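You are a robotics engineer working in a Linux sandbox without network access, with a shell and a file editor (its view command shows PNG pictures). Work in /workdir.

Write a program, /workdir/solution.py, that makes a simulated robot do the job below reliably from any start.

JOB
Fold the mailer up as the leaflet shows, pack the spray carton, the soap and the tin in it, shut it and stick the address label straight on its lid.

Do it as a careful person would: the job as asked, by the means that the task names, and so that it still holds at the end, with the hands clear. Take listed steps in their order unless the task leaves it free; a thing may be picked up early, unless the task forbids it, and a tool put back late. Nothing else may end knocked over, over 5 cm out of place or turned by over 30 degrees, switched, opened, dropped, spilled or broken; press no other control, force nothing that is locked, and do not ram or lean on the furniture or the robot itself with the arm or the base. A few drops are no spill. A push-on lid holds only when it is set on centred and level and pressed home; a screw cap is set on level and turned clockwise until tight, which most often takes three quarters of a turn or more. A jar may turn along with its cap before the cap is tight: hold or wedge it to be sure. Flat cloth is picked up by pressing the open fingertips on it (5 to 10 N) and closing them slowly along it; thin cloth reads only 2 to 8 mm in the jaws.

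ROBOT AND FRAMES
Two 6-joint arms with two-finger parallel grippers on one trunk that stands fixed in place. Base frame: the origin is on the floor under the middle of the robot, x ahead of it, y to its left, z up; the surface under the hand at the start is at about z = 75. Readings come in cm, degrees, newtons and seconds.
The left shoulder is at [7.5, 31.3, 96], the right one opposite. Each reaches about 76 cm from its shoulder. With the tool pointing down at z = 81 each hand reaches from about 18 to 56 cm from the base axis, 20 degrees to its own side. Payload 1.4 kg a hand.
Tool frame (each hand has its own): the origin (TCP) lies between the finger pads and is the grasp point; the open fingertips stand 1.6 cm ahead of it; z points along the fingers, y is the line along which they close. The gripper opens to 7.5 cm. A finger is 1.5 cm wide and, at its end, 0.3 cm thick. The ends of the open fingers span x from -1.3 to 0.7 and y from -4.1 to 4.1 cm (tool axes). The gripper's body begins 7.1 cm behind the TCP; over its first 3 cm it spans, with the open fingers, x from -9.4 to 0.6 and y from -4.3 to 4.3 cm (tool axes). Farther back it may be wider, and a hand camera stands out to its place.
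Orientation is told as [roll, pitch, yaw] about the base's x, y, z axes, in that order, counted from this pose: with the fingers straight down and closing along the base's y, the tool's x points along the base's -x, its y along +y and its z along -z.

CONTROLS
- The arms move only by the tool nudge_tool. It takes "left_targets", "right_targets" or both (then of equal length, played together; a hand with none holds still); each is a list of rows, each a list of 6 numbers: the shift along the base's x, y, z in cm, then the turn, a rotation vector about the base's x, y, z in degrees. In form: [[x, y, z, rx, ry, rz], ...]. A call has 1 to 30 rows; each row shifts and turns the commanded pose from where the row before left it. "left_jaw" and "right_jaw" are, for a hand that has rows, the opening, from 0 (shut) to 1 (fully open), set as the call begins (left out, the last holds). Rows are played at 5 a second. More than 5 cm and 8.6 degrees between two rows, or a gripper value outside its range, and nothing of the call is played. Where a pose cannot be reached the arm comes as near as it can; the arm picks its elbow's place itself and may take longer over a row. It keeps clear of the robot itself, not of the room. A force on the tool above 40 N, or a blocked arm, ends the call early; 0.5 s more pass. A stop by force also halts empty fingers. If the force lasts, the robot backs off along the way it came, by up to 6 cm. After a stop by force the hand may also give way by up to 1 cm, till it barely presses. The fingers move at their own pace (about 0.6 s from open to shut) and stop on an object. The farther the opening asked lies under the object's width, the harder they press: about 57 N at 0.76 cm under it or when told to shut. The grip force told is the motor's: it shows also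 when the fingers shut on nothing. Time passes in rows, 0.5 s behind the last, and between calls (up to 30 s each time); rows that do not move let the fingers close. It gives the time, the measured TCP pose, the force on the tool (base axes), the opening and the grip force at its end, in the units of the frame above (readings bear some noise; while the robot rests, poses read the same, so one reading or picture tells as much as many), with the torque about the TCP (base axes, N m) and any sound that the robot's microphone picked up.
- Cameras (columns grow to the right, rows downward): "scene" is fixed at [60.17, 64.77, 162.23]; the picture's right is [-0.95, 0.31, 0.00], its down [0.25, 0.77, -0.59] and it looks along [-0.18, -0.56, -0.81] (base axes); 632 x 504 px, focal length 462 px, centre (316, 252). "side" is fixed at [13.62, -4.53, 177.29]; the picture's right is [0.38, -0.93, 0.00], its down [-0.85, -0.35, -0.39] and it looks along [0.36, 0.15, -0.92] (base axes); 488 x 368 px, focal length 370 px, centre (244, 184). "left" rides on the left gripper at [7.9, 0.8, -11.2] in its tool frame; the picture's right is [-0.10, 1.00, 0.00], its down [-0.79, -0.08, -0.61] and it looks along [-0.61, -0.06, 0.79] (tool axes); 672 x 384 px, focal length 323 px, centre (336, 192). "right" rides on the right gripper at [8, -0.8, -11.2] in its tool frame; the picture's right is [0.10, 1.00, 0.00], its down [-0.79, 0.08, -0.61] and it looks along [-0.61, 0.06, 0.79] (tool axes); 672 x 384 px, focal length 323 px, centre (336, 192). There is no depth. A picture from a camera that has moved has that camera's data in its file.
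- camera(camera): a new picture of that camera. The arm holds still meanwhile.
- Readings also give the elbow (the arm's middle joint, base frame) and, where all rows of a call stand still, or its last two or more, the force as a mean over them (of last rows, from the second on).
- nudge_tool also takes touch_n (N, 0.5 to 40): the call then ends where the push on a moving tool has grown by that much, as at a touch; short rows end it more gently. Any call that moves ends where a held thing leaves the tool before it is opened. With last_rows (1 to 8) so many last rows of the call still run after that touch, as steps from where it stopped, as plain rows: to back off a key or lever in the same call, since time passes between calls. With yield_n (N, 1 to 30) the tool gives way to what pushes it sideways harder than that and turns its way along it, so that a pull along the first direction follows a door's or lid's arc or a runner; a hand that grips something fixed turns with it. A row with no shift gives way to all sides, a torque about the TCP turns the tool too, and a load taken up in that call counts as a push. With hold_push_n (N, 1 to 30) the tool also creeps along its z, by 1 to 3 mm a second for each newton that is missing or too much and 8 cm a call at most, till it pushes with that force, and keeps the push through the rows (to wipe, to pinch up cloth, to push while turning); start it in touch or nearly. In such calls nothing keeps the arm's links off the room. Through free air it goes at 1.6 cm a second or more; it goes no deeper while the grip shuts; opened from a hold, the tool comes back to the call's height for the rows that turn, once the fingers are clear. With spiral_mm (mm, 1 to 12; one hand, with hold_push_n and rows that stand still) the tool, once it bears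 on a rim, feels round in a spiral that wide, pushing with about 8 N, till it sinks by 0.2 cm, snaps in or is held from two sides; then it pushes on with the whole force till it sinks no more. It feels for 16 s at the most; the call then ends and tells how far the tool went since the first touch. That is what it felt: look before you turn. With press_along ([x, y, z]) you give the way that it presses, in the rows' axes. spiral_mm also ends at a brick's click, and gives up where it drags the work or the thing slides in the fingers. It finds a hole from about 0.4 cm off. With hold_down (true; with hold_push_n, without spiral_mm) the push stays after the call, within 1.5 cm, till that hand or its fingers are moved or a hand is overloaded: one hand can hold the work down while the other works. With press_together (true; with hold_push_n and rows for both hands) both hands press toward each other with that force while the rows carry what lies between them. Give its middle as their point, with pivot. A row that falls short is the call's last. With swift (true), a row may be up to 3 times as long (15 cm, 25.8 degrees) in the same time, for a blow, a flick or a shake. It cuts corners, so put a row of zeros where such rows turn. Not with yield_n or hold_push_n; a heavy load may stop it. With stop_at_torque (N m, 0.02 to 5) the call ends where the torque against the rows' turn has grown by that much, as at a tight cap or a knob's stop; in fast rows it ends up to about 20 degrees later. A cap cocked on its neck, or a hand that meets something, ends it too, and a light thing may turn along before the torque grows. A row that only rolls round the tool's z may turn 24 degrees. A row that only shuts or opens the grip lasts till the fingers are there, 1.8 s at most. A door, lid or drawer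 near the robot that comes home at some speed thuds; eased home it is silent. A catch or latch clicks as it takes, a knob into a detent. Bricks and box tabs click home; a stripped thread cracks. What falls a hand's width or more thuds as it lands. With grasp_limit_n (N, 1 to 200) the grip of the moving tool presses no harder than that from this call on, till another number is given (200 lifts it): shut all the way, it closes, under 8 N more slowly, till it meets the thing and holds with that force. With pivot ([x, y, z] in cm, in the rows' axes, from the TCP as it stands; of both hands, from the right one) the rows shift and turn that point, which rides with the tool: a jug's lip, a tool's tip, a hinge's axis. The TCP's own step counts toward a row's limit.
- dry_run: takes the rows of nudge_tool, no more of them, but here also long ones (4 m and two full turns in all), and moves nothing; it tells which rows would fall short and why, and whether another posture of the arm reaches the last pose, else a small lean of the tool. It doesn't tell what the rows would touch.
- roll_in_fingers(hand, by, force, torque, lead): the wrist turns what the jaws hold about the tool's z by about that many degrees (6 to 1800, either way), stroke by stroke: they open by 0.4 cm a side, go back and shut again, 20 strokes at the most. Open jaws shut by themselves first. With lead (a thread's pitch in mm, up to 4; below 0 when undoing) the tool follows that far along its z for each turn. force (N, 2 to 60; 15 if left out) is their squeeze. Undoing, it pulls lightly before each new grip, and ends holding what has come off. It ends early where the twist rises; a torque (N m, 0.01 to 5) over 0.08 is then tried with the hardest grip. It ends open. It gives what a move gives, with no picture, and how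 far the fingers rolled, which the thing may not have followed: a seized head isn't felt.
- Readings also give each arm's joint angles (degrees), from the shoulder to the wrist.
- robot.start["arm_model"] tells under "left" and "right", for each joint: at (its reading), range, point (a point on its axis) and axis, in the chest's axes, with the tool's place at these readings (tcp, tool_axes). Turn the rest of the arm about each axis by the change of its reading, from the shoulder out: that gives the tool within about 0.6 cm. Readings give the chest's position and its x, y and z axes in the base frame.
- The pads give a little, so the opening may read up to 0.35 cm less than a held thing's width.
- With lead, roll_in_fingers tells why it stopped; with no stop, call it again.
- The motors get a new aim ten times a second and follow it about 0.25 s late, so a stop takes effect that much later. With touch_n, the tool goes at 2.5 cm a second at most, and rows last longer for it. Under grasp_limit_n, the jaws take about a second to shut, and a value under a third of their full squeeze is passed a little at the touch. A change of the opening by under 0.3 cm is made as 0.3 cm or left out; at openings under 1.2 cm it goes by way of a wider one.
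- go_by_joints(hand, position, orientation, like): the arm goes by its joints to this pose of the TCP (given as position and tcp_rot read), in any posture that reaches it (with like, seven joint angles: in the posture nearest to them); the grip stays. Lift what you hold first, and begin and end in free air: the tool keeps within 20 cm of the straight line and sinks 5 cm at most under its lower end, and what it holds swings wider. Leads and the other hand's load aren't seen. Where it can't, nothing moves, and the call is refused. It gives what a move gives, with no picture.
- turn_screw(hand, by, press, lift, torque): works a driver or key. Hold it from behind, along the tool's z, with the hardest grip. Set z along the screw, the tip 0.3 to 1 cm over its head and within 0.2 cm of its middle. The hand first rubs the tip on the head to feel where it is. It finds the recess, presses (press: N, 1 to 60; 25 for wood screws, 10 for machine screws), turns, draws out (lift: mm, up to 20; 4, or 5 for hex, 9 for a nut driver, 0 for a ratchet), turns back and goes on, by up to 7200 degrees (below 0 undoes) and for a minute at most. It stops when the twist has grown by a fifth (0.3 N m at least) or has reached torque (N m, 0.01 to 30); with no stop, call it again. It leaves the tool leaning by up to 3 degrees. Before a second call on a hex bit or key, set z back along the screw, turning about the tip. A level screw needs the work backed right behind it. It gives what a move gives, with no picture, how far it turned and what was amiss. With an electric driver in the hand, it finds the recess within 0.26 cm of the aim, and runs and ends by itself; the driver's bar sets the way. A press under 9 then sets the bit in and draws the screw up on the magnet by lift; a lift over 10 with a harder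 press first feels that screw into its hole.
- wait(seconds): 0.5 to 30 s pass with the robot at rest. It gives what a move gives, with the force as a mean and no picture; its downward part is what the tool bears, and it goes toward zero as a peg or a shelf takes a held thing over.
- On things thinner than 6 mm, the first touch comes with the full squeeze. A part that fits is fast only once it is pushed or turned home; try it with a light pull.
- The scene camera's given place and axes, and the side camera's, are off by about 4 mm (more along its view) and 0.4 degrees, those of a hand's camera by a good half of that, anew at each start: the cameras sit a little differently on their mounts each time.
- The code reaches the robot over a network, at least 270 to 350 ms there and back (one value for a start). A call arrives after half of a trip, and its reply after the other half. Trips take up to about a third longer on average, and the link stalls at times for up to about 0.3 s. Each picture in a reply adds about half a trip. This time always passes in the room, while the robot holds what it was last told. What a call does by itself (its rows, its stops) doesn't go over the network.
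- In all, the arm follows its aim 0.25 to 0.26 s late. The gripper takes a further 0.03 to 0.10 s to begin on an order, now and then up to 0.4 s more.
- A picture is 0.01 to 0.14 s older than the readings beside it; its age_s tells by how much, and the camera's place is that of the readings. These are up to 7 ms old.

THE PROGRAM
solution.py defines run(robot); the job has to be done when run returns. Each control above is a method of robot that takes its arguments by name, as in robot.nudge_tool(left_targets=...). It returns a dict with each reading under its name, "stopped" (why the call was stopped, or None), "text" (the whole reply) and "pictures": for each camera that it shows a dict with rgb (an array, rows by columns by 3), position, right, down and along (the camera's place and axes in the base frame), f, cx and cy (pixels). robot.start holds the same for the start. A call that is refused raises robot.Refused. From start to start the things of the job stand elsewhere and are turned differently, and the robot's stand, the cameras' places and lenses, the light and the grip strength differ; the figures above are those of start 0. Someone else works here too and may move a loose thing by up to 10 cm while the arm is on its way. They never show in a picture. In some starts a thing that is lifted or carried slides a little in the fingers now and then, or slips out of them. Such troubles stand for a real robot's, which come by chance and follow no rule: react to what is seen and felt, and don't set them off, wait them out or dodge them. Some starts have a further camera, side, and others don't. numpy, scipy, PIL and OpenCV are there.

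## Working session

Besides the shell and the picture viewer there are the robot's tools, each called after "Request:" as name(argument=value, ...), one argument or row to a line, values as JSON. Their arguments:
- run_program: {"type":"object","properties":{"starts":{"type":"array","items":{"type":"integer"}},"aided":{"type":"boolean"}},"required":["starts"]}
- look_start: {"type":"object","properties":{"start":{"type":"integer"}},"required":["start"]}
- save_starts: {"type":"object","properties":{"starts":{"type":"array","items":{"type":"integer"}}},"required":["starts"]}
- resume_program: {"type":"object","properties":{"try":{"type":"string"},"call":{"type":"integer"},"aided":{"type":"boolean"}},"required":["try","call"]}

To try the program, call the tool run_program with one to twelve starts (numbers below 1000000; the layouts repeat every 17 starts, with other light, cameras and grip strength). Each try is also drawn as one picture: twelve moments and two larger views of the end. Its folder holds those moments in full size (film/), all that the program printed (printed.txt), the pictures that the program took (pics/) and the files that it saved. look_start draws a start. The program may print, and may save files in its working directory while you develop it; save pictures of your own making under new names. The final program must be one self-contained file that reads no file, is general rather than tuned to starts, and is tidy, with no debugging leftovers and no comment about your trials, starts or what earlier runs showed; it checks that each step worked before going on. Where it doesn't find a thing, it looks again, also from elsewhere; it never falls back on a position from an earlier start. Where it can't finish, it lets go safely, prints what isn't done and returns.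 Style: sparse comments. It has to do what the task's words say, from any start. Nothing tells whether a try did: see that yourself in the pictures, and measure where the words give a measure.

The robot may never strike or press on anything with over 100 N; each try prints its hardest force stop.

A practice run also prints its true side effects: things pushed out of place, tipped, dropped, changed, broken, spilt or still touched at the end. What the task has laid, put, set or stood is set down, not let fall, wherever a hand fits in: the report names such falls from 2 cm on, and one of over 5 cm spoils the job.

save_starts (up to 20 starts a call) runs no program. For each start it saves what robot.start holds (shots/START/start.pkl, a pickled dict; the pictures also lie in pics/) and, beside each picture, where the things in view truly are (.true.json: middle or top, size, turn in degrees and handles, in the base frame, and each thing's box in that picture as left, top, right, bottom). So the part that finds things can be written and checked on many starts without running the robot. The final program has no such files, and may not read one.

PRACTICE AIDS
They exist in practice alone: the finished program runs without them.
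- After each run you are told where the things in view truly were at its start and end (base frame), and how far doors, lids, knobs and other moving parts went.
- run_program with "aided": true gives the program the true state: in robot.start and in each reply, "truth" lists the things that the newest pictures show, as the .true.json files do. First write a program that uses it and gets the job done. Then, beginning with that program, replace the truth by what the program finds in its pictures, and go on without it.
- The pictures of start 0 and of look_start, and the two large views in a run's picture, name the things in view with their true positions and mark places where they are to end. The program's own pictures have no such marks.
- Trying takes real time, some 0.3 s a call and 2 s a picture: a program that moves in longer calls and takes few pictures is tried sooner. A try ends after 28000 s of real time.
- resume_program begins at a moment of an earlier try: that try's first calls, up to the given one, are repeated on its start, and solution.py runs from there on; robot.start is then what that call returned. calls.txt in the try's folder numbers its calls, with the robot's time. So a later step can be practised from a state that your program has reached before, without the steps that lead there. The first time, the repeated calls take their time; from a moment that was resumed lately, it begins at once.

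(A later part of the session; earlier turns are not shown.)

```bash
cd /workdir; ls; ls dev dev/src; wc -l dev/src/*.py dev/h.py dev/job.py dev/lib2.py
```

```text
dev
pics
runs
shots
solution.py
start0
dev:
__pycache__
calib.py
dry.py
dry2.py
e1.py
e10.py
e11.py
e12.py
e13.py
e14.py
e15.py
e2.py
e3.py
e4.py
e5.py
e6.py
e7.py
e8.py
e9.py
errmodel.py
h.py
job.py
job_old.py
kin.py
lay.py
lib0.py
lib1.py
lib2.py
model.py
mont.py
o.sh
reach.py
rect.py
src

dev/src:
a_base.py
b_see.py
c_rig.py
d_look.py
e_fold.py
f_shut.py
h_job.py
  117 dev/src/a_base.py
  284 dev/src/b_see.py
   69 dev/src/c_rig.py
  100 dev/src/d_look.py
  186 dev/src/e_fold.py
   62 dev/src/f_shut.py
    2 dev/src/h_job.py
   98 dev/h.py
  273 dev/job.py
  172 dev/lib2.py
 1363 total
```

```bash
cd /workdir; cat dev/src/a_base.py dev/src/c_rig.py
```

```text
"""Fold a mailer, pack three things in it, shut it and stick the address label on.

Lengths are in cm, angles in degrees, forces in N. Moves are given in the mailer's frame:
u away from the robot, v to the left, z up from the table. A side is 1 (left) or -1 (right).
"""
import copy
import re
import cv2
import numpy as np
from scipy.spatial.transform import Rotation

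TABLE=75.
X,Y,Z=np.eye(3)
ZERO=np.zeros(3)
SIDES=(1,-1)
HAND={1:'left',-1:'right'}
DOWN=np.diag([-1.,1,-1])
TIP=np.array([.1,0,1.6])
JOINTS=[0,1,3,4,5,6]
STIFFNESS=np.array([75,80,80,13,10.5,10])
PLAY=np.array([.22,.03,.08,.05,.05,0])

class Failed(Exception):
    """A step did not work."""

class Unreachable(Failed):
    """A pose is beyond the arm."""

def vec(*a): return np.array(a,float)
def norm(v): return float(np.linalg.norm(v))
def unit(v): return np.asarray(v,float)/(norm(v)+1e-9)
def sind(a): return np.sin(np.radians(a))
def cosd(a): return np.cos(np.radians(a))
def heading(v): return float(np.degrees(np.arctan2(v[1],v[0])))
def wrap(a,period=360): return (a+period/2)%period-period/2
def spin(axis,angle):
    x,y,z=axis; K=np.array([[0,-z,y],[z,0,-x],[-y,x,0]])
    return np.eye(3)+sind(angle)*K+(1-cosd(angle))*K@K
def rz(angle): return spin(Z,angle)
def rotvec(R): return Rotation.from_matrix(R).as_rotvec(degrees=True)
def rotmat(v): return spin(unit(v),norm(v))
def tool(yaw,du=0,dv=0):
    """Fingers down, turned by yaw, their tips leaning toward +u by du and toward +v by dv."""
    a,b=spin(Y,-du),spin(X,dv)
    return (a@b if abs(sind(yaw))>.7 else b@a)@rz(yaw)@DOWN

class Arm:
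    """Kinematics at the fingertips, allowing for joint offsets, friction and compliance."""
    def __init__(s,start,name):
        m=start['arm_model'][name]; chest=vec(*start['chest position'])
        side=1 if name=='left' else -1; s.name,s.lean,s.middle=name,vec(.2*side,-.9,0),vec(38,15*side,85)
        s.at=np.array(m['at'])[JOINTS]; s.limits=np.array(m['range'],float)[JOINTS]
        s.points=np.array(m['point'])[JOINTS]+chest; s.axes=[unit(m['axis'][j]) for j in JOINTS]
        s.R=Rotation.from_matrix(np.array(m['tool_axes']).T).as_matrix(); s.tip=m['tcp']+chest+s.R@TIP
        s.bias=np.zeros(17); s.contact=ZERO; s.sync(start)
    def fk(s,q,true=True):
        """Fingertips, tool axes, and the joints' points and axes: as they truly lie, or as they are read."""
        R,t,points,axes=np.eye(3),ZERO,[],[]
        if true:
            R=rotmat(vec(*s.bias[9:11],0)+s.lean); t=s.bias[6:9]+s.middle-R@s.middle; q=q+s.bias[:6]
        for point,axis,angle in zip(s.points,s.axes,q-s.at):
            points.append(R@point+t); axes.append(R@axis)
            Q=spin(axis,angle); t=R@(point-Q@point)+t; R=R@Q
        return R@s.tip+t,R@s.R,np.array(points),np.array(axes)
    def ik(s,p,R,q,margin=2,true=True):
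        for _ in range(30):
            p0,R0,points,axes=s.fk(q,true)
            e=np.r_[p-p0,15*np.radians(rotvec(R@R0.T))]
            if norm(e)<.005: break
            J=np.vstack([np.cross(axes,p0-points).T,15*axes.T])
            d=np.degrees(np.linalg.solve(J.T@J+.3*np.eye(6),J.T@e))
            q=np.clip(q+d*min(1,20/np.abs(d).max()),s.limits[:,0]+margin,s.limits[:,1]-margin)
        return q,norm(e)
    def solve(s,p,R):
        q,error=s.ik(p,R,s.q)
        if error>.15 or q[2]<36: raise Unreachable(f'the {s.name} hand cannot reach {p.round()}')
        return q
    def read(s,reply):
        R=Rotation.from_euler('xyz',reply[s.name+'_tcp_rot'],degrees=True).as_matrix()@DOWN
        return reply[s.name+'_position']+R@TIP,R
    def motors(s,reply): return s.ik(*s.read(reply),np.array(reply[s.name+'_joint angles'])[JOINTS],-3,False)[0]
    def joints(s,reply):
        q=s.motors(reply)
        return q-PLAY*np.tanh((s.sent-q)/.2)
    def sync(s,reply):
        """Start afresh from where the arm is, as the robot does after a stop."""
        s.command=s.read(reply); s.q=s.sent=s.motors(reply)
        s.goal=s.fk(s.q)[:2]; s.lag=np.zeros(6); s.trim=s.force=ZERO
    def plan(s,way,step,turn):
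        poses=[]; (p0,R0),F0=s.goal,s.force
        for p,R,F in way:
            r=rotvec(R@R0.T); n=int(max(norm(p-p0)/step,norm(r)/turn,norm(F-F0)/3)-1e-6)+1
            poses+=[(p0+(p-p0)*k/n,rotmat(r*k/n)@R0,F0+(F-F0)*k/n) for k in range(1,n+1)]
            p0,R0,F0=p,R,F
        return poses
    def row(s,p,R,F):
        """The row that brings the fingertips to p, R while they push with F."""
        q=s.solve(p,R); points,axes=s.fk(q)[2:]
        band=vec(.36,.45+.016*norm((points[3]-points[1])[:2]),.38,.5,.42,.42)+PLAY
        s.lag=np.clip(s.lag+10*(q-s.q),-band,band); s.q,s.goal,s.force=q,(p,R),F
        load=np.cross(axes,p-points)@F+np.cross(axes,R@s.contact)@Z*F[2]
        s.sent=q+s.lag+np.degrees(load/100/STIFFNESS)
        p,R=s.fk(s.sent,False)[:2]; p0,R0=s.command; tcp=p0-R0@TIP
        d=np.r_[p+s.trim-R@TIP-tcp,rotvec(R@R0.T)]; d/=max(1,norm(d[:3])/4.9,norm(d[3:])/8.5)
        R=rotmat(d[3:])@R0; s.command=(tcp+d[:3]+R@TIP,R)
        return d.tolist()

def hand_parts(gap):
    """Corners of the convex parts of a hand in its own axes, from the fingertips."""
    def block(xs,ys,depth): return [(x-.1,y,-depth) for x in xs for y in ys]
    def finger(side,sections): return [p for d,x in sections for p in block((-x,.6),(side*gap/2,side*(gap/2+.17+.32*min(d,7.7))),d)]
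    parts=[finger(side,sections) for side in SIDES for sections in (((0,.4),(4,3.3)),((4,3.3),(6,5.4)),((6,5.4),(7.7,9.4),(8.7,9.4)))]
    parts.append([p for d in (8.7,11.5) for p in block((-9.4,.6),(-4.3,4.3),d)])
    parts.append([(-4.5+r*cosd(a),r*sind(a),-d) for d,r in ((11.5,3),(24,3.7)) for a in range(0,360,45)])
    parts.append([p for d in (13.2,14.6) for p in block((-2,8),(-.7,.7),d)])
    parts.append([p for d in (12.3,15.6) for p in block((7.1,10.3),(-2.2,2.2),d)])
    return [np.array(part) for part in parts]
class Rig:
    """Both arms and all cameras, worked in a frame that lies on the table."""
    def __init__(s,robot):
        s.robot=robot; s.last=robot.start; s.heard=''
        s.arms={h:Arm(robot.start,h) for h in HAND.values()}; s.resume={}
        s.fixed=[name for name in ('scene','side') if name in robot.start['pictures']]
        s.bias={name:s.arms[name].bias if name in s.arms else np.zeros(6) for name in s.fixed+list(s.arms)}
        s.frame(0,0,0)
    def frame(s,x,y,yaw): s.origin,s.axes=vec(x,y,TABLE),rz(yaw)
    def local(s,p): return s.axes.T@(p-s.origin)
    def world(s,p): return s.origin+s.axes@p
    def tip(s,h):
        arm=s.arms[h]
        return s.local(arm.fk(arm.joints(s.last))[0])
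    def aim(s,h):
        p,R=s.arms[h].goal
        return s.local(p),s.axes.T@R
    def gap(s,h): return s.last[h+'_finger_gap']
    def send(s,**call):
        s.last=reply=s.robot.nudge_tool(**call)
        s.heard+=' '.join(line for line in reply['text'].split('\n') if 'heard' in line)
        return reply
    def play(s,ways,jaw=None,step=2.5,turn=6,still=0,free=False,brace=None,**options):
        """Move hands along ways, whose points are a place, or (place, orientation[, force]).

        With free, the miss at the end trims later moves. The hand named by brace pushes against the moving one.
        """
        plans={}
        for h,way in ways.items():
            R=s.aim(h)[1]; points=[]
            for w in way:
                p,turned,F=(*w,ZERO)[:3] if np.ndim(w[0]) else (w,None,ZERO); R=R if turned is None else turned
                points.append((s.world(vec(*p)),s.axes@R,s.axes@vec(*F)))
            plans[h]=s.arms[h].plan(points,step,turn)
        for other,pose in s.resume.items():
            if other not in ways: s.arms[other].goal,s.arms[other].force=pose[:2],pose[2]; plans[other]=[pose]
        if brace: plans[brace]=[(*s.arms[brace].goal,vec(-F[0],-F[1],s.arms[brace].force[2])) for _,_,F in plans[h]]
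        s.resume={}; n=max(map(len,plans.values()))+still
        plans={h:poses+poses[-1:]*(n-len(poses)) for h,poses in plans.items()}
        if jaw is not None: options.update({h+'_jaw':g/7.5 for h,g in (jaw if isinstance(jaw,dict) else dict.fromkeys(ways,jaw)).items()})
        done=s.perform(plans,options)
        for h in ways if free and done else ():
            miss=s.axes@(s.aim(h)[0]-s.tip(h))
            if norm(miss)<1.5: s.arms[h].trim=s.arms[h].trim+.5*miss
        return done
    def perform(s,plans,options,tries=3):
        arms={h:copy.copy(s.arms[h]) for h in plans}
        rows={h:[arms[h].row(*pose) for pose in poses] for h,poses in plans.items()}
        for h,arm in arms.items(): vars(s.arms[h]).update(vars(arm))
        n=len(rows[h])
        for i in range(0,n,30):
            reply=s.send(**{h+'_targets':rows[h][i:i+30] for h in rows},**options)
            if not reply['stopped'] and 'out of reach' not in reply['text']: continue
            for h,arm in s.arms.items():
                if h in plans or reply['stopped']: s.resume[h]=(*arm.goal,arm.force); arm.sync(reply)
            emptied=re.search(r'in row (\d+).*left the tool',reply['text'])
            if not emptied or not tries: return False
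            k=min(i+int(emptied[1]),n)-1
            rest={h:plans.get(h,[pose]*n)[k:] for h,pose in s.resume.items()}; s.resume={}
            return s.perform(rest,options,tries-1)
        return True
    def go(s,h,*way,**options): return s.play({h:way},**options)
    def grip(s,h,gap,force=200):
        for _ in range(2):
            was=s.gap(h); reply=s.send(**{h+'_targets':[[0]*6],h+'_jaw':gap/7.5},grasp_limit_n=force)
            if gap or reply[h+'_grip_force']>.6*min(force,40) or abs(was-s.gap(h))<.1: break
        return s.gap(h)
    def wait(s,seconds): s.last=s.robot.wait(seconds=seconds)
    def look(s,*names): return [View(name,s.robot.camera(camera=name)['pictures'][name],s) for name in names]
```

```bash
cd /workdir; cat dev/src/b_see.py
```

```text
WOOD=(165,138,105)
def mirrored(half): return half+[(u,-v) for u,v in half[::-1]]
def cut_pattern():
    """Each panel of the flat mailer: its parent, a point and the axis of its crease, its outline."""
    cut={'base':(None,(0,0),Z,mirrored([(-5.64,9.83),(5.64,9.83)])),
         'front':('base',(-5.64,0),Y,mirrored([(-11.45,0.01),(-11.7,.7),(-12.5,1.1),(-12.5,9.48),(-5.64,9.48)])),
         'back':('base',(5.64,0),-Y,mirrored([(5.64,9.48),(12.53,9.48)])),
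         'lid':('back',(12.53,0),-Y,mirrored([(12.53,8.7),(23.5,8.7)])),
         'tuck':('lid',(23.5,0),-Y,mirrored([(23.5,8.3),(28,8.2),(29.2,7.6),(29.65,6.4)]))}
    ear=[(5.9,9.48),(5.9,14.3),(6.3,14.6),(10.8,14.6),(12.15,12.1),(12.3,9.48)]
    wing=[(12.8,8.7),(13.05,10.2),(14.05,11.85),(15.55,13.35),(17.3,14.6),(20.6,14.6),(22.7,8.7)]
    for side in SIDES:
        for name,parent,outline in (('front ear','front',[(-u,v) for u,v in ear]),('back ear','back',ear),('wing','lid',wing),
                ('outer','base',[(-5.78,9.83),(-5.78,16.73),(5.78,16.73),(5.78,9.83)]),
                ('top',('outer',side),[(-5.4,16.73),(-5.4,17.41),(5.4,17.41),(5.4,16.73)]),
                ('inner',('top',side),[(-5.4,17.41),(-5.1,24),(5.1,24),(5.4,17.41)])):
            cut[name,side]=(parent,(0,side*outline[0][1]),side*X,[(u,side*v) for u,v in outline])
    return cut
CUT=cut_pattern()

def flat(outline): return np.c_[np.array(outline,float),np.zeros(len(outline))]
def rectangle(length,width): return flat(mirrored([(-length/2,width/2),(length/2,width/2)]))
def circle(radius): return flat([(radius*cosd(a),radius*sind(a)) for a in range(0,360,20)])
def rim_points(corners,spacing):
    """Points along a polygon's sides, and the sides' directions."""
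    points,tangents=[],[]
    for a,b in zip(corners,np.roll(corners,-1,0)):
        n=int(norm(b-a)/spacing+.5)
        points+=[a+(b-a)*(k+.5)/n for k in range(n)]; tangents+=[unit(b-a)]*n
    return np.array(points),np.array(tangents)
def twist(axis,point): return np.radians(np.r_[axis,np.cross(point,axis)])
def slide(axis): return np.r_[ZERO,axis]

class Body:
    """A thing made of flat faces, with the figures (place, turn, crease angles) that pose it."""
    skin=0
    def __init__(s,**pose): s.pose=dict(dict(x=0.,y=0.,z=0.,yaw=0.,pitch=0.,roll=0.),**pose)
    def __getitem__(s,key): return s.pose.get(key,0.)
    def posed(s,changes):
        other=copy.copy(s); other.pose={**s.pose,**changes}
        return other
    def origin(s): return vec(s['x'],s['y'],TABLE+s['z'])
    def axes(s): return rz(s['yaw'])@spin(Y,s['pitch'])@spin(X,s['roll'])
    def freedoms(s):
        c,R=s.origin(),s.axes()
        return dict(x=slide(X),y=slide(Y),z=slide(Z),yaw=twist(Z,c),pitch=twist(rz(s['yaw'])@Y,c),roll=twist(R@X,c))
    def faces(s):
        c,R,freedoms=s.origin(),s.axes(),s.freedoms()
        return [(corners,R,c,freedoms) for corners in s.shape]

class Mailer(Body):
    skin=.15
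    def panels(s):
        placed={}
        for name,(parent,at,axis,outline) in CUT.items():
            if parent is None: R,t,freedoms=s.axes(),s.origin()+.15*Z,s.freedoms()
            else:
                _,R,t,freedoms=placed[parent]; p,Q=vec(*at,0),spin(axis,s[name])
                freedoms={**freedoms,name:twist(R@axis,t+R@p)}; R,t=R@Q,t+R@(p-Q@p)
            placed[name]=(flat(outline),R,t,freedoms)
        return placed
    def faces(s): return list(s.panels().values())
    def surface(s,spacing):
        points=[]
        for corners,R,t,_ in s.faces():
            low,high=corners.min(0),corners.max(0)
            us,vs=[np.linspace(low[i],high[i],2*int((high[i]-low[i])/spacing+1)+1)[1::2] for i in (0,1)]
            points+=[t+R@vec(u,v,0) for u in us for v in vs if cv2.pointPolygonTest(corners[:,:2].astype('f4'),(u,v),False)>0]
        return np.array(points)
    @staticmethod
    def contrast(view): return view.teal
    @staticmethod
    def is_edge(inside,outside): return (tealness(inside)>.24)&(tealness(outside)<.2)

def prism(outline,height):
    top=outline+height*Z
    return [top]+[np.array([a,b,b-height*Z,a-height*Z]) for a,b in zip(top,np.roll(top,-1,0))]

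class Carton(Body):
    name,side,size='spray carton',1,(10.5,3.4,1.8); shape=prism(rectangle(*size[:2]),size[2])
    looks=[(rectangle(10.5,3.4),(205,203,197))]; turns=range(0,180,12)
    @staticmethod
    def contrast(view): return -100*np.abs(warmth(view.rgb))
    @staticmethod
    def is_edge(inside,outside): return (np.abs(warmth(inside))<np.abs(warmth(outside))-.08)&(inside.mean(-1)>50)

class Soap(Body):
    name,side,size='soap',-1,(7,4.6,1.7); shape=prism(rectangle(*size[:2]),size[2])
    looks=[(rectangle(7,4.6),(195,145,165)),(rectangle(4.4,2.6),(200,185,175))]; turns=range(0,180,15)
    @staticmethod
    def contrast(view): return 200*pinkness(view.rgb)
    @staticmethod
    def is_edge(inside,outside): return (pinkness(inside)>.04)&(pinkness(inside)>pinkness(outside)+.04)

class Tin(Body):
    name,side,size='tin',1,(4.6,4.6,1.6); shape=[circle(1.85)+1.6*Z]
    looks=[(circle(2.3),(150,120,55)),(circle(1.85),(65,80,65))]; turns=[0]
    @staticmethod
    def contrast(view): return view.rgb[...,2]-view.rgb[...,0]
    @staticmethod
    def is_edge(inside,outside): return warmth(outside)>warmth(inside)+.15

class Label(Body):
    """Its x runs from the end that overhangs the feeder to the end that sticks on it."""
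    name,side,size='address label',-1,(8,6,7.55); shape=[rectangle(8,6)+7.55*Z]
    looks=[(rectangle(12,11.8)+4.3*X,(65,70,82)),(rectangle(8,6),(205,205,208))]; turns=range(-72,73,9)
    @staticmethod
    def contrast(view): return view.rgb[...,2].copy()
    @staticmethod
    def is_edge(inside,outside): return (inside[...,2]>1.1*outside[...,2])&(np.abs(warmth(inside))<.25)
GOODS=(Carton,Tin,Soap)

def pinkness(rgb): return (rgb[...,::2].mean(-1)-rgb[...,1])/(rgb.mean(-1)+10)
def tealness(rgb): return (rgb[...,1:].min(-1)-rgb[...,0])/(rgb[...,1:].max(-1)+10)
def warmth(rgb): return (rgb[...,0]-rgb[...,2])/(rgb.mean(-1)+10)
def sample(image,at):
    return cv2.remap(image,at[...,0].astype('f4'),at[...,1].astype('f4'),cv2.INTER_LINEAR,borderMode=cv2.BORDER_REPLICATE)

class View:
    """A picture and the pose of its camera, corrected by the calibration and by its own small error."""
    def __init__(s,name,picture,rig):
        s.name,s.arm,s.bias=name,rig.arms.get(name),rig.bias[name]
        s.focal,s.centre=picture['f'],vec(picture['cx'],picture['cy'])-.5
        s.given=vec(*picture['position']),Rotation.from_matrix(np.array([picture[k] for k in ('right','down','along')]).T).as_matrix()
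        s.slack=np.repeat([.1,.15],3)*(1+norm(s.arm.force)/10) if s.arm else np.repeat([.05,.03],3)
        s.error=np.zeros(6); s.size=picture['rgb'].shape[:2]
        s.stance={h:(arm,arm.joints(rig.last),rig.gap(h)) for h,arm in rig.arms.items()}
        if s.arm:
            p,R=s.arm.read(rig.last); s.given=R.T@(s.given[0]-p),R.T@s.given[1]
        s.rgb=cv2.GaussianBlur(picture['rgb'].astype('f4'),(0,0),.7)
        s.teal=s.rgb@np.float32([-1,.5,.5]); s.place(); s.mask_robot()
    def place(s):
        mount=s.bias[-6:]+s.error
        if s.arm:
            p,R,points,axes=s.arm.fk(s.stance[s.name][1]); offset,turned=s.given
            s.freedoms=[twist(axis,point) for axis,point in zip(axes,points)]
            s.freedoms+=[slide(X),slide(Y),slide(Z),twist(X,s.arm.middle),twist(Y,s.arm.middle)]
        else:
            (p,R),offset,turned=s.given,ZERO,np.eye(3); s.freedoms=[]
        s.freedoms+=[slide(axis) for axis in R.T]+[twist(axis,p+R@offset) for axis in R.T]
        s.position,s.R=p+R@(offset+mount[:3]),R@rotmat(mount[3:])@turned
    def project(s,points):
        d=(points-s.position)@s.R
        return s.centre+s.focal*d[...,:2]/np.maximum(d[...,2:],.5),d[...,2]
    def polygon(s,corners,pairs=None):
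        """Pixels of a polygon's corners, cut off where it passes behind the camera."""
        depth=s.project(corners)[1]-1.5; kept=[]
        for i,j in pairs or zip(range(len(corners)),np.roll(range(len(corners)),-1)):
            if depth[i]>0: kept.append(corners[i])
            if depth[i]*depth[j]<0: kept.append(corners[i]+(corners[j]-corners[i])*depth[i]/(depth[i]-depth[j]))
        return np.int32(np.round(8*s.project(np.array(kept))[0])) if kept else None
    def mask_robot(s):
        s.robot=np.zeros(s.size,'u1'); cube=np.array([(x,y,z) for x in SIDES for y in SIDES for z in SIDES])
        for h,(arm,q,gap) in s.stance.items():
            p,R,points,_=arm.fk(q)
            parts=[p+part@R.T for part in hand_parts(gap)]
            if h==s.name: parts=parts[:7]
            else: parts+=[np.vstack([points[i]+3.4*cube,points[i+1]+3.4*cube]) for i in range(5)]
            for part in parts:
                n=len(part); outline=s.polygon(part,[(i,j) for i in range(n) for j in range(n)] if s.project(part)[1].min()<1.5 else None)
                if outline is not None: cv2.fillConvexPoly(s.robot,cv2.convexHull(outline),1,shift=3)
        s.robot=cv2.dilate(s.robot,np.ones((13,13) if s.arm else (7,7),'u1'))
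        s.robot[:3]=s.robot[-3:]=s.robot[:,:3]=s.robot[:,-3:]=1
        teal=tealness(s.rgb); plain=(warmth(s.rgb)>.2)|(s.rgb.mean(-1)>120)
        s.evidence=np.float32(teal>.3)-np.float32(plain&(teal<.12)&(s.robot==0))
        s.evidence[:3]=s.evidence[-3:]=s.evidence[:,:3]=s.evidence[:,-3:]=0
    def lookup(s,image,points):
        pixels,depth=s.project(points)
        column,line=[np.clip(np.round(pixels[...,i]),0,s.size[1-i]-1).astype(int)*(depth>1.5) for i in (0,1)]
        return image[line,column]
    def facing(s,body):
        return [(corners,R,t+body.skin*R[:,2]*np.sign((s.position-t)@R[:,2]),freedoms) for corners,R,t,freedoms in body.faces()]
    def silhouette(s,body):
        mask=np.zeros(s.size,'u1')
        for corners,R,t,_ in s.facing(body):
            outline=s.polygon(t+corners@R.T)
            if outline is not None: cv2.fillPoly(mask,[outline],1,shift=3)
        return mask
    def agreement(s,mailer):
        """The area, in square cm, of the mailer's outline that is teal, less the area that plainly is not."""
        return float(s.evidence[s.silhouette(mailer)>0].sum())*(max(norm(mailer.origin()-s.position),25)/s.focal)**2
    def edges(s,body,reach,keys):
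        """How far the body's outline lies from the edges in the picture, and how that changes with each figure."""
        mask=s.silhouette(body); points,tangents,motions=[],[],[]
        for corners,R,t,freedoms in s.facing(body):
            p,d=rim_points(corners,.4); points.append(t+p@R.T); tangents.append(d@R.T)
            motions+=[[freedoms.get(k,np.zeros(6)) for k in keys]]*len(p)
        points,tangents=np.vstack(points),np.vstack(tangents)
        at,depth=s.project(points); along=s.project(points+.05*tangents)[0]-at
        length=np.linalg.norm(along,axis=1)+1e-9; normal=along[:,::-1]*[1,-1]/length[:,None]
        scale=s.focal/np.maximum(depth,1); margin=np.maximum(2.2,.45*scale)[:,None]
        across=sample(mask.astype('f4'),np.stack([at-margin*normal,at+margin*normal],1))@[1,-1]
        keep=(np.abs(across)>.8)&(s.lookup(s.robot,points)==0)&(depth>4)&(length>.015*scale)
        if keep.sum()<4: return None
        at,scale,normal,points=at[keep],scale[keep],normal[keep]*np.sign(across[keep,None]),points[keep]
        steps=np.linspace(-1,1,41); span=np.maximum(reach*scale,2.5); width=np.maximum(span/16,1.2)[:,None]
        def probe(image,distance): return sample(image,at[:,None]+distance[...,None]*normal[:,None])
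        distance=span[:,None]*steps; contrast=body.contrast(s)
        drop=probe(contrast,distance-width)-probe(contrast,distance+width)
        valid=body.is_edge(probe(s.rgb,distance-width-1.5),probe(s.rgb,distance+width+1.5))&(probe(s.robot,distance+width+1.5)==0)
        score=drop*valid*(1-.4*np.abs(steps)); rows=np.arange(len(at)); best=score.argmax(1)
        found=(score[rows,best]>6)&(best>0)&(best<40)
        weight=np.maximum(drop-.7*drop[rows,best,None],0)*(np.abs(distance-distance[rows,best,None])<=2*width)
        miss=(weight*distance).sum(1)/(weight.sum(1)+1e-9)/scale
        gradient=np.c_[normal,-((at-s.centre)*normal).sum(1)/s.focal]@s.R.T
        wrench=np.c_[np.cross(points,gradient),gradient]
        moves=np.einsum('ij,ikj->ik',wrench,np.array(motions).reshape(len(keep),len(keys),6)[keep])
        return found,miss,np.hypot(.15,1.2/scale),moves,-wrench@np.array(s.freedoms).T

def fit(body,views,spread,reaches=(1.5,1,.6,.4,.3),calibrate=False):
    """Match a body's outline to the pictures. spread says how far each free figure may be off.

    Gives the posed body; its doubt holds what is left of each spread, its support the matched points and their share.
    """
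    keys=list(spread); n=len(keys); body=body.posed({}); start=vec(*[body[k] for k in keys])
    blocks=[(v.error,v.slack) for v in views]; shared={}
    if calibrate:
        for v in views:
            if v.name not in shared:
                shared[v.name]=len(blocks); blocks.append((v.bias,[.7,.7,.7,3,2,3]+[1.5,1,.6,.2,.25]+[.2]*3+[.2]*3 if v.arm else [.45]*3+[.35]*3))
    sigma=np.concatenate([list(spread.values())]+[b[1] for b in blocks]); ends=n+np.cumsum([0]+[len(b[0]) for b in blocks])
    for reach in reaches:
        terms=[]; tried=0
        for i,v in enumerate(views):
            seen=v.edges(body,reach,keys)
            if seen is None: continue
            found,miss,noise,moves,camera=seen; J=np.zeros((len(miss),len(sigma))); tried+=len(miss)
            J[:,:n]=moves; J[:,ends[i]:ends[i+1]]=camera[:,-6:]
            if calibrate: J[:,ends[shared[v.name]]:ends[shared[v.name]+1]]=camera
            terms.append(np.c_[miss,noise,J][found])
        terms=np.vstack(terms or [np.zeros((0,2+len(sigma)))]); miss,noise,J=terms[:,0],terms[:,1],terms[:,2:]
        off=np.concatenate([vec(*[body[k] for k in keys])-start]+[b[0] for b in blocks]); change=np.zeros(len(sigma))
        for tolerance in (1,.5,.3,.2,.2):
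            left=miss-J@change; weight=1/(noise**2*(1+(left/np.maximum(tolerance*reach,.5*noise))**2)**2)
            information=J.T@(J*weight[:,None])+np.diag(sigma**-2.)
            change=np.linalg.solve(information,J.T@(weight*miss)-off/sigma**2)
        body.pose.update({k:body[k]+d for k,d in zip(keys,change)})
        for (values,_),first in zip(blocks,ends): values+=change[first:first+len(values)]
        for v in views: v.place()
    body.doubt=dict(zip(keys,np.sqrt(np.diag(np.linalg.inv(information)))))
    matched=int((np.abs(left)<noise).sum()); body.support=matched,matched/max(tried,1)
    return body

def search(mailer,views,radius,turn,step=1.5):
    """The place and turn, near the given ones, at which most of the mailer falls on teal."""
    shifts=np.arange(-radius,radius+.01,step); shifts=np.array([(x,y,0) for x in shifts for y in shifts]); best=(-1e9,)
    points=mailer.surface(2.2)-mailer.origin()
    for angle in np.arange(-turn,turn+.01,3*step):
        cloud=np.float32(mailer.origin()+points@rz(angle).T+shifts[:,None])
        score=sum(v.lookup(v.evidence,cloud).sum(1) for v in views); k=score.argmax()
        best=max(best,(score[k],*shifts[k,:2],angle))
    return mailer.posed(dict(x=mailer['x']+best[1],y=mailer['y']+best[2],yaw=mailer['yaw']+best[3]))

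class Plan:
    """The pictures laid together as seen from straight above, at one height."""
    CORNER,CELL=vec(8,-64),.5
    def __init__(s,views,height):
        x,y=np.mgrid[:160,:264]; points=np.dstack([s.CORNER[0]+s.CELL*x,s.CORNER[1]+s.CELL*y,0*x+TABLE+height])
        total,weights=np.zeros((*x.shape,3),'f4')+1e-9*np.float32(WOOD),np.zeros(x.shape,'f4')+1e-9
        for v in views:
            pixels,depth=v.project(points); ray=np.linalg.norm(points-v.position,axis=-1)
            weight=(v.lookup(v.robot,points)==0)*((v.position[2]-TABLE-height)/ray)**4/np.maximum(ray,25)**1.5
            total+=weight[...,None]*sample(v.rgb,pixels); weights+=weight
        s.rgb=total/weights[...,None]; s.seen=weights>1e-6
    def cell(s,points): return (points[...,:2]-s.CORNER)/s.CELL
    def spot(s,kind,near=None,radius=13):
        """The place that looks most like a kind of thing, and how much so."""
        def traits(rgb): return np.float32(np.dstack([np.log(rgb.mean(-1)+15),warmth(rgb),3*pinkness(rgb)]))
        image=traits(s.rgb); best=(-1,0,0,0); n=int((np.abs(kind.looks[0][0]).max()+1.5)/s.CELL)
        x,y=np.mgrid[:image.shape[0],:image.shape[1]]*s.CELL+s.CORNER[:,None,None]
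        allowed=s.seen&(np.hypot(x-near[0],y-near[1])<radius if near is not None else (x>15)&(x<74))
        for yaw in kind.turns:
            model=np.zeros((8*n+4,8*n+4,3),'f4')+np.float32(WOOD); window=np.zeros(model.shape[:2],'u1')
            for outline,colour in kind.looks:
                corners=np.int32(8*(4*(outline@rz(yaw).T)[:,1::-1]/s.CELL+4*n+1.5))
                cv2.fillPoly(model,[corners],colour,shift=3); cv2.fillPoly(window,[corners],1,shift=3)
            model=traits(cv2.GaussianBlur(cv2.resize(model,(2*n+1,2*n+1),interpolation=cv2.INTER_AREA),(0,0),.6))
            window=cv2.dilate(window[2::4,2::4],np.ones((7,7),'u1')).astype('f4'); window/=window.sum()
            model-=(model*window[...,None]).sum((0,1))
            shared=sum(cv2.filter2D(image[...,c],-1,model[...,c]*window) for c in range(3))
            spread=cv2.filter2D((image**2).sum(-1),-1,window)-(cv2.filter2D(image,-1,window)**2).sum(-1)
            score=allowed*2*shared/(spread+((model**2).sum(-1)*window).sum()); k=np.unravel_index(score.argmax(),score.shape)
            best=max(best,(score[k],x[k],y[k],yaw))
        return kind(x=best[1],y=best[2],yaw=best[3]),best[0]
```

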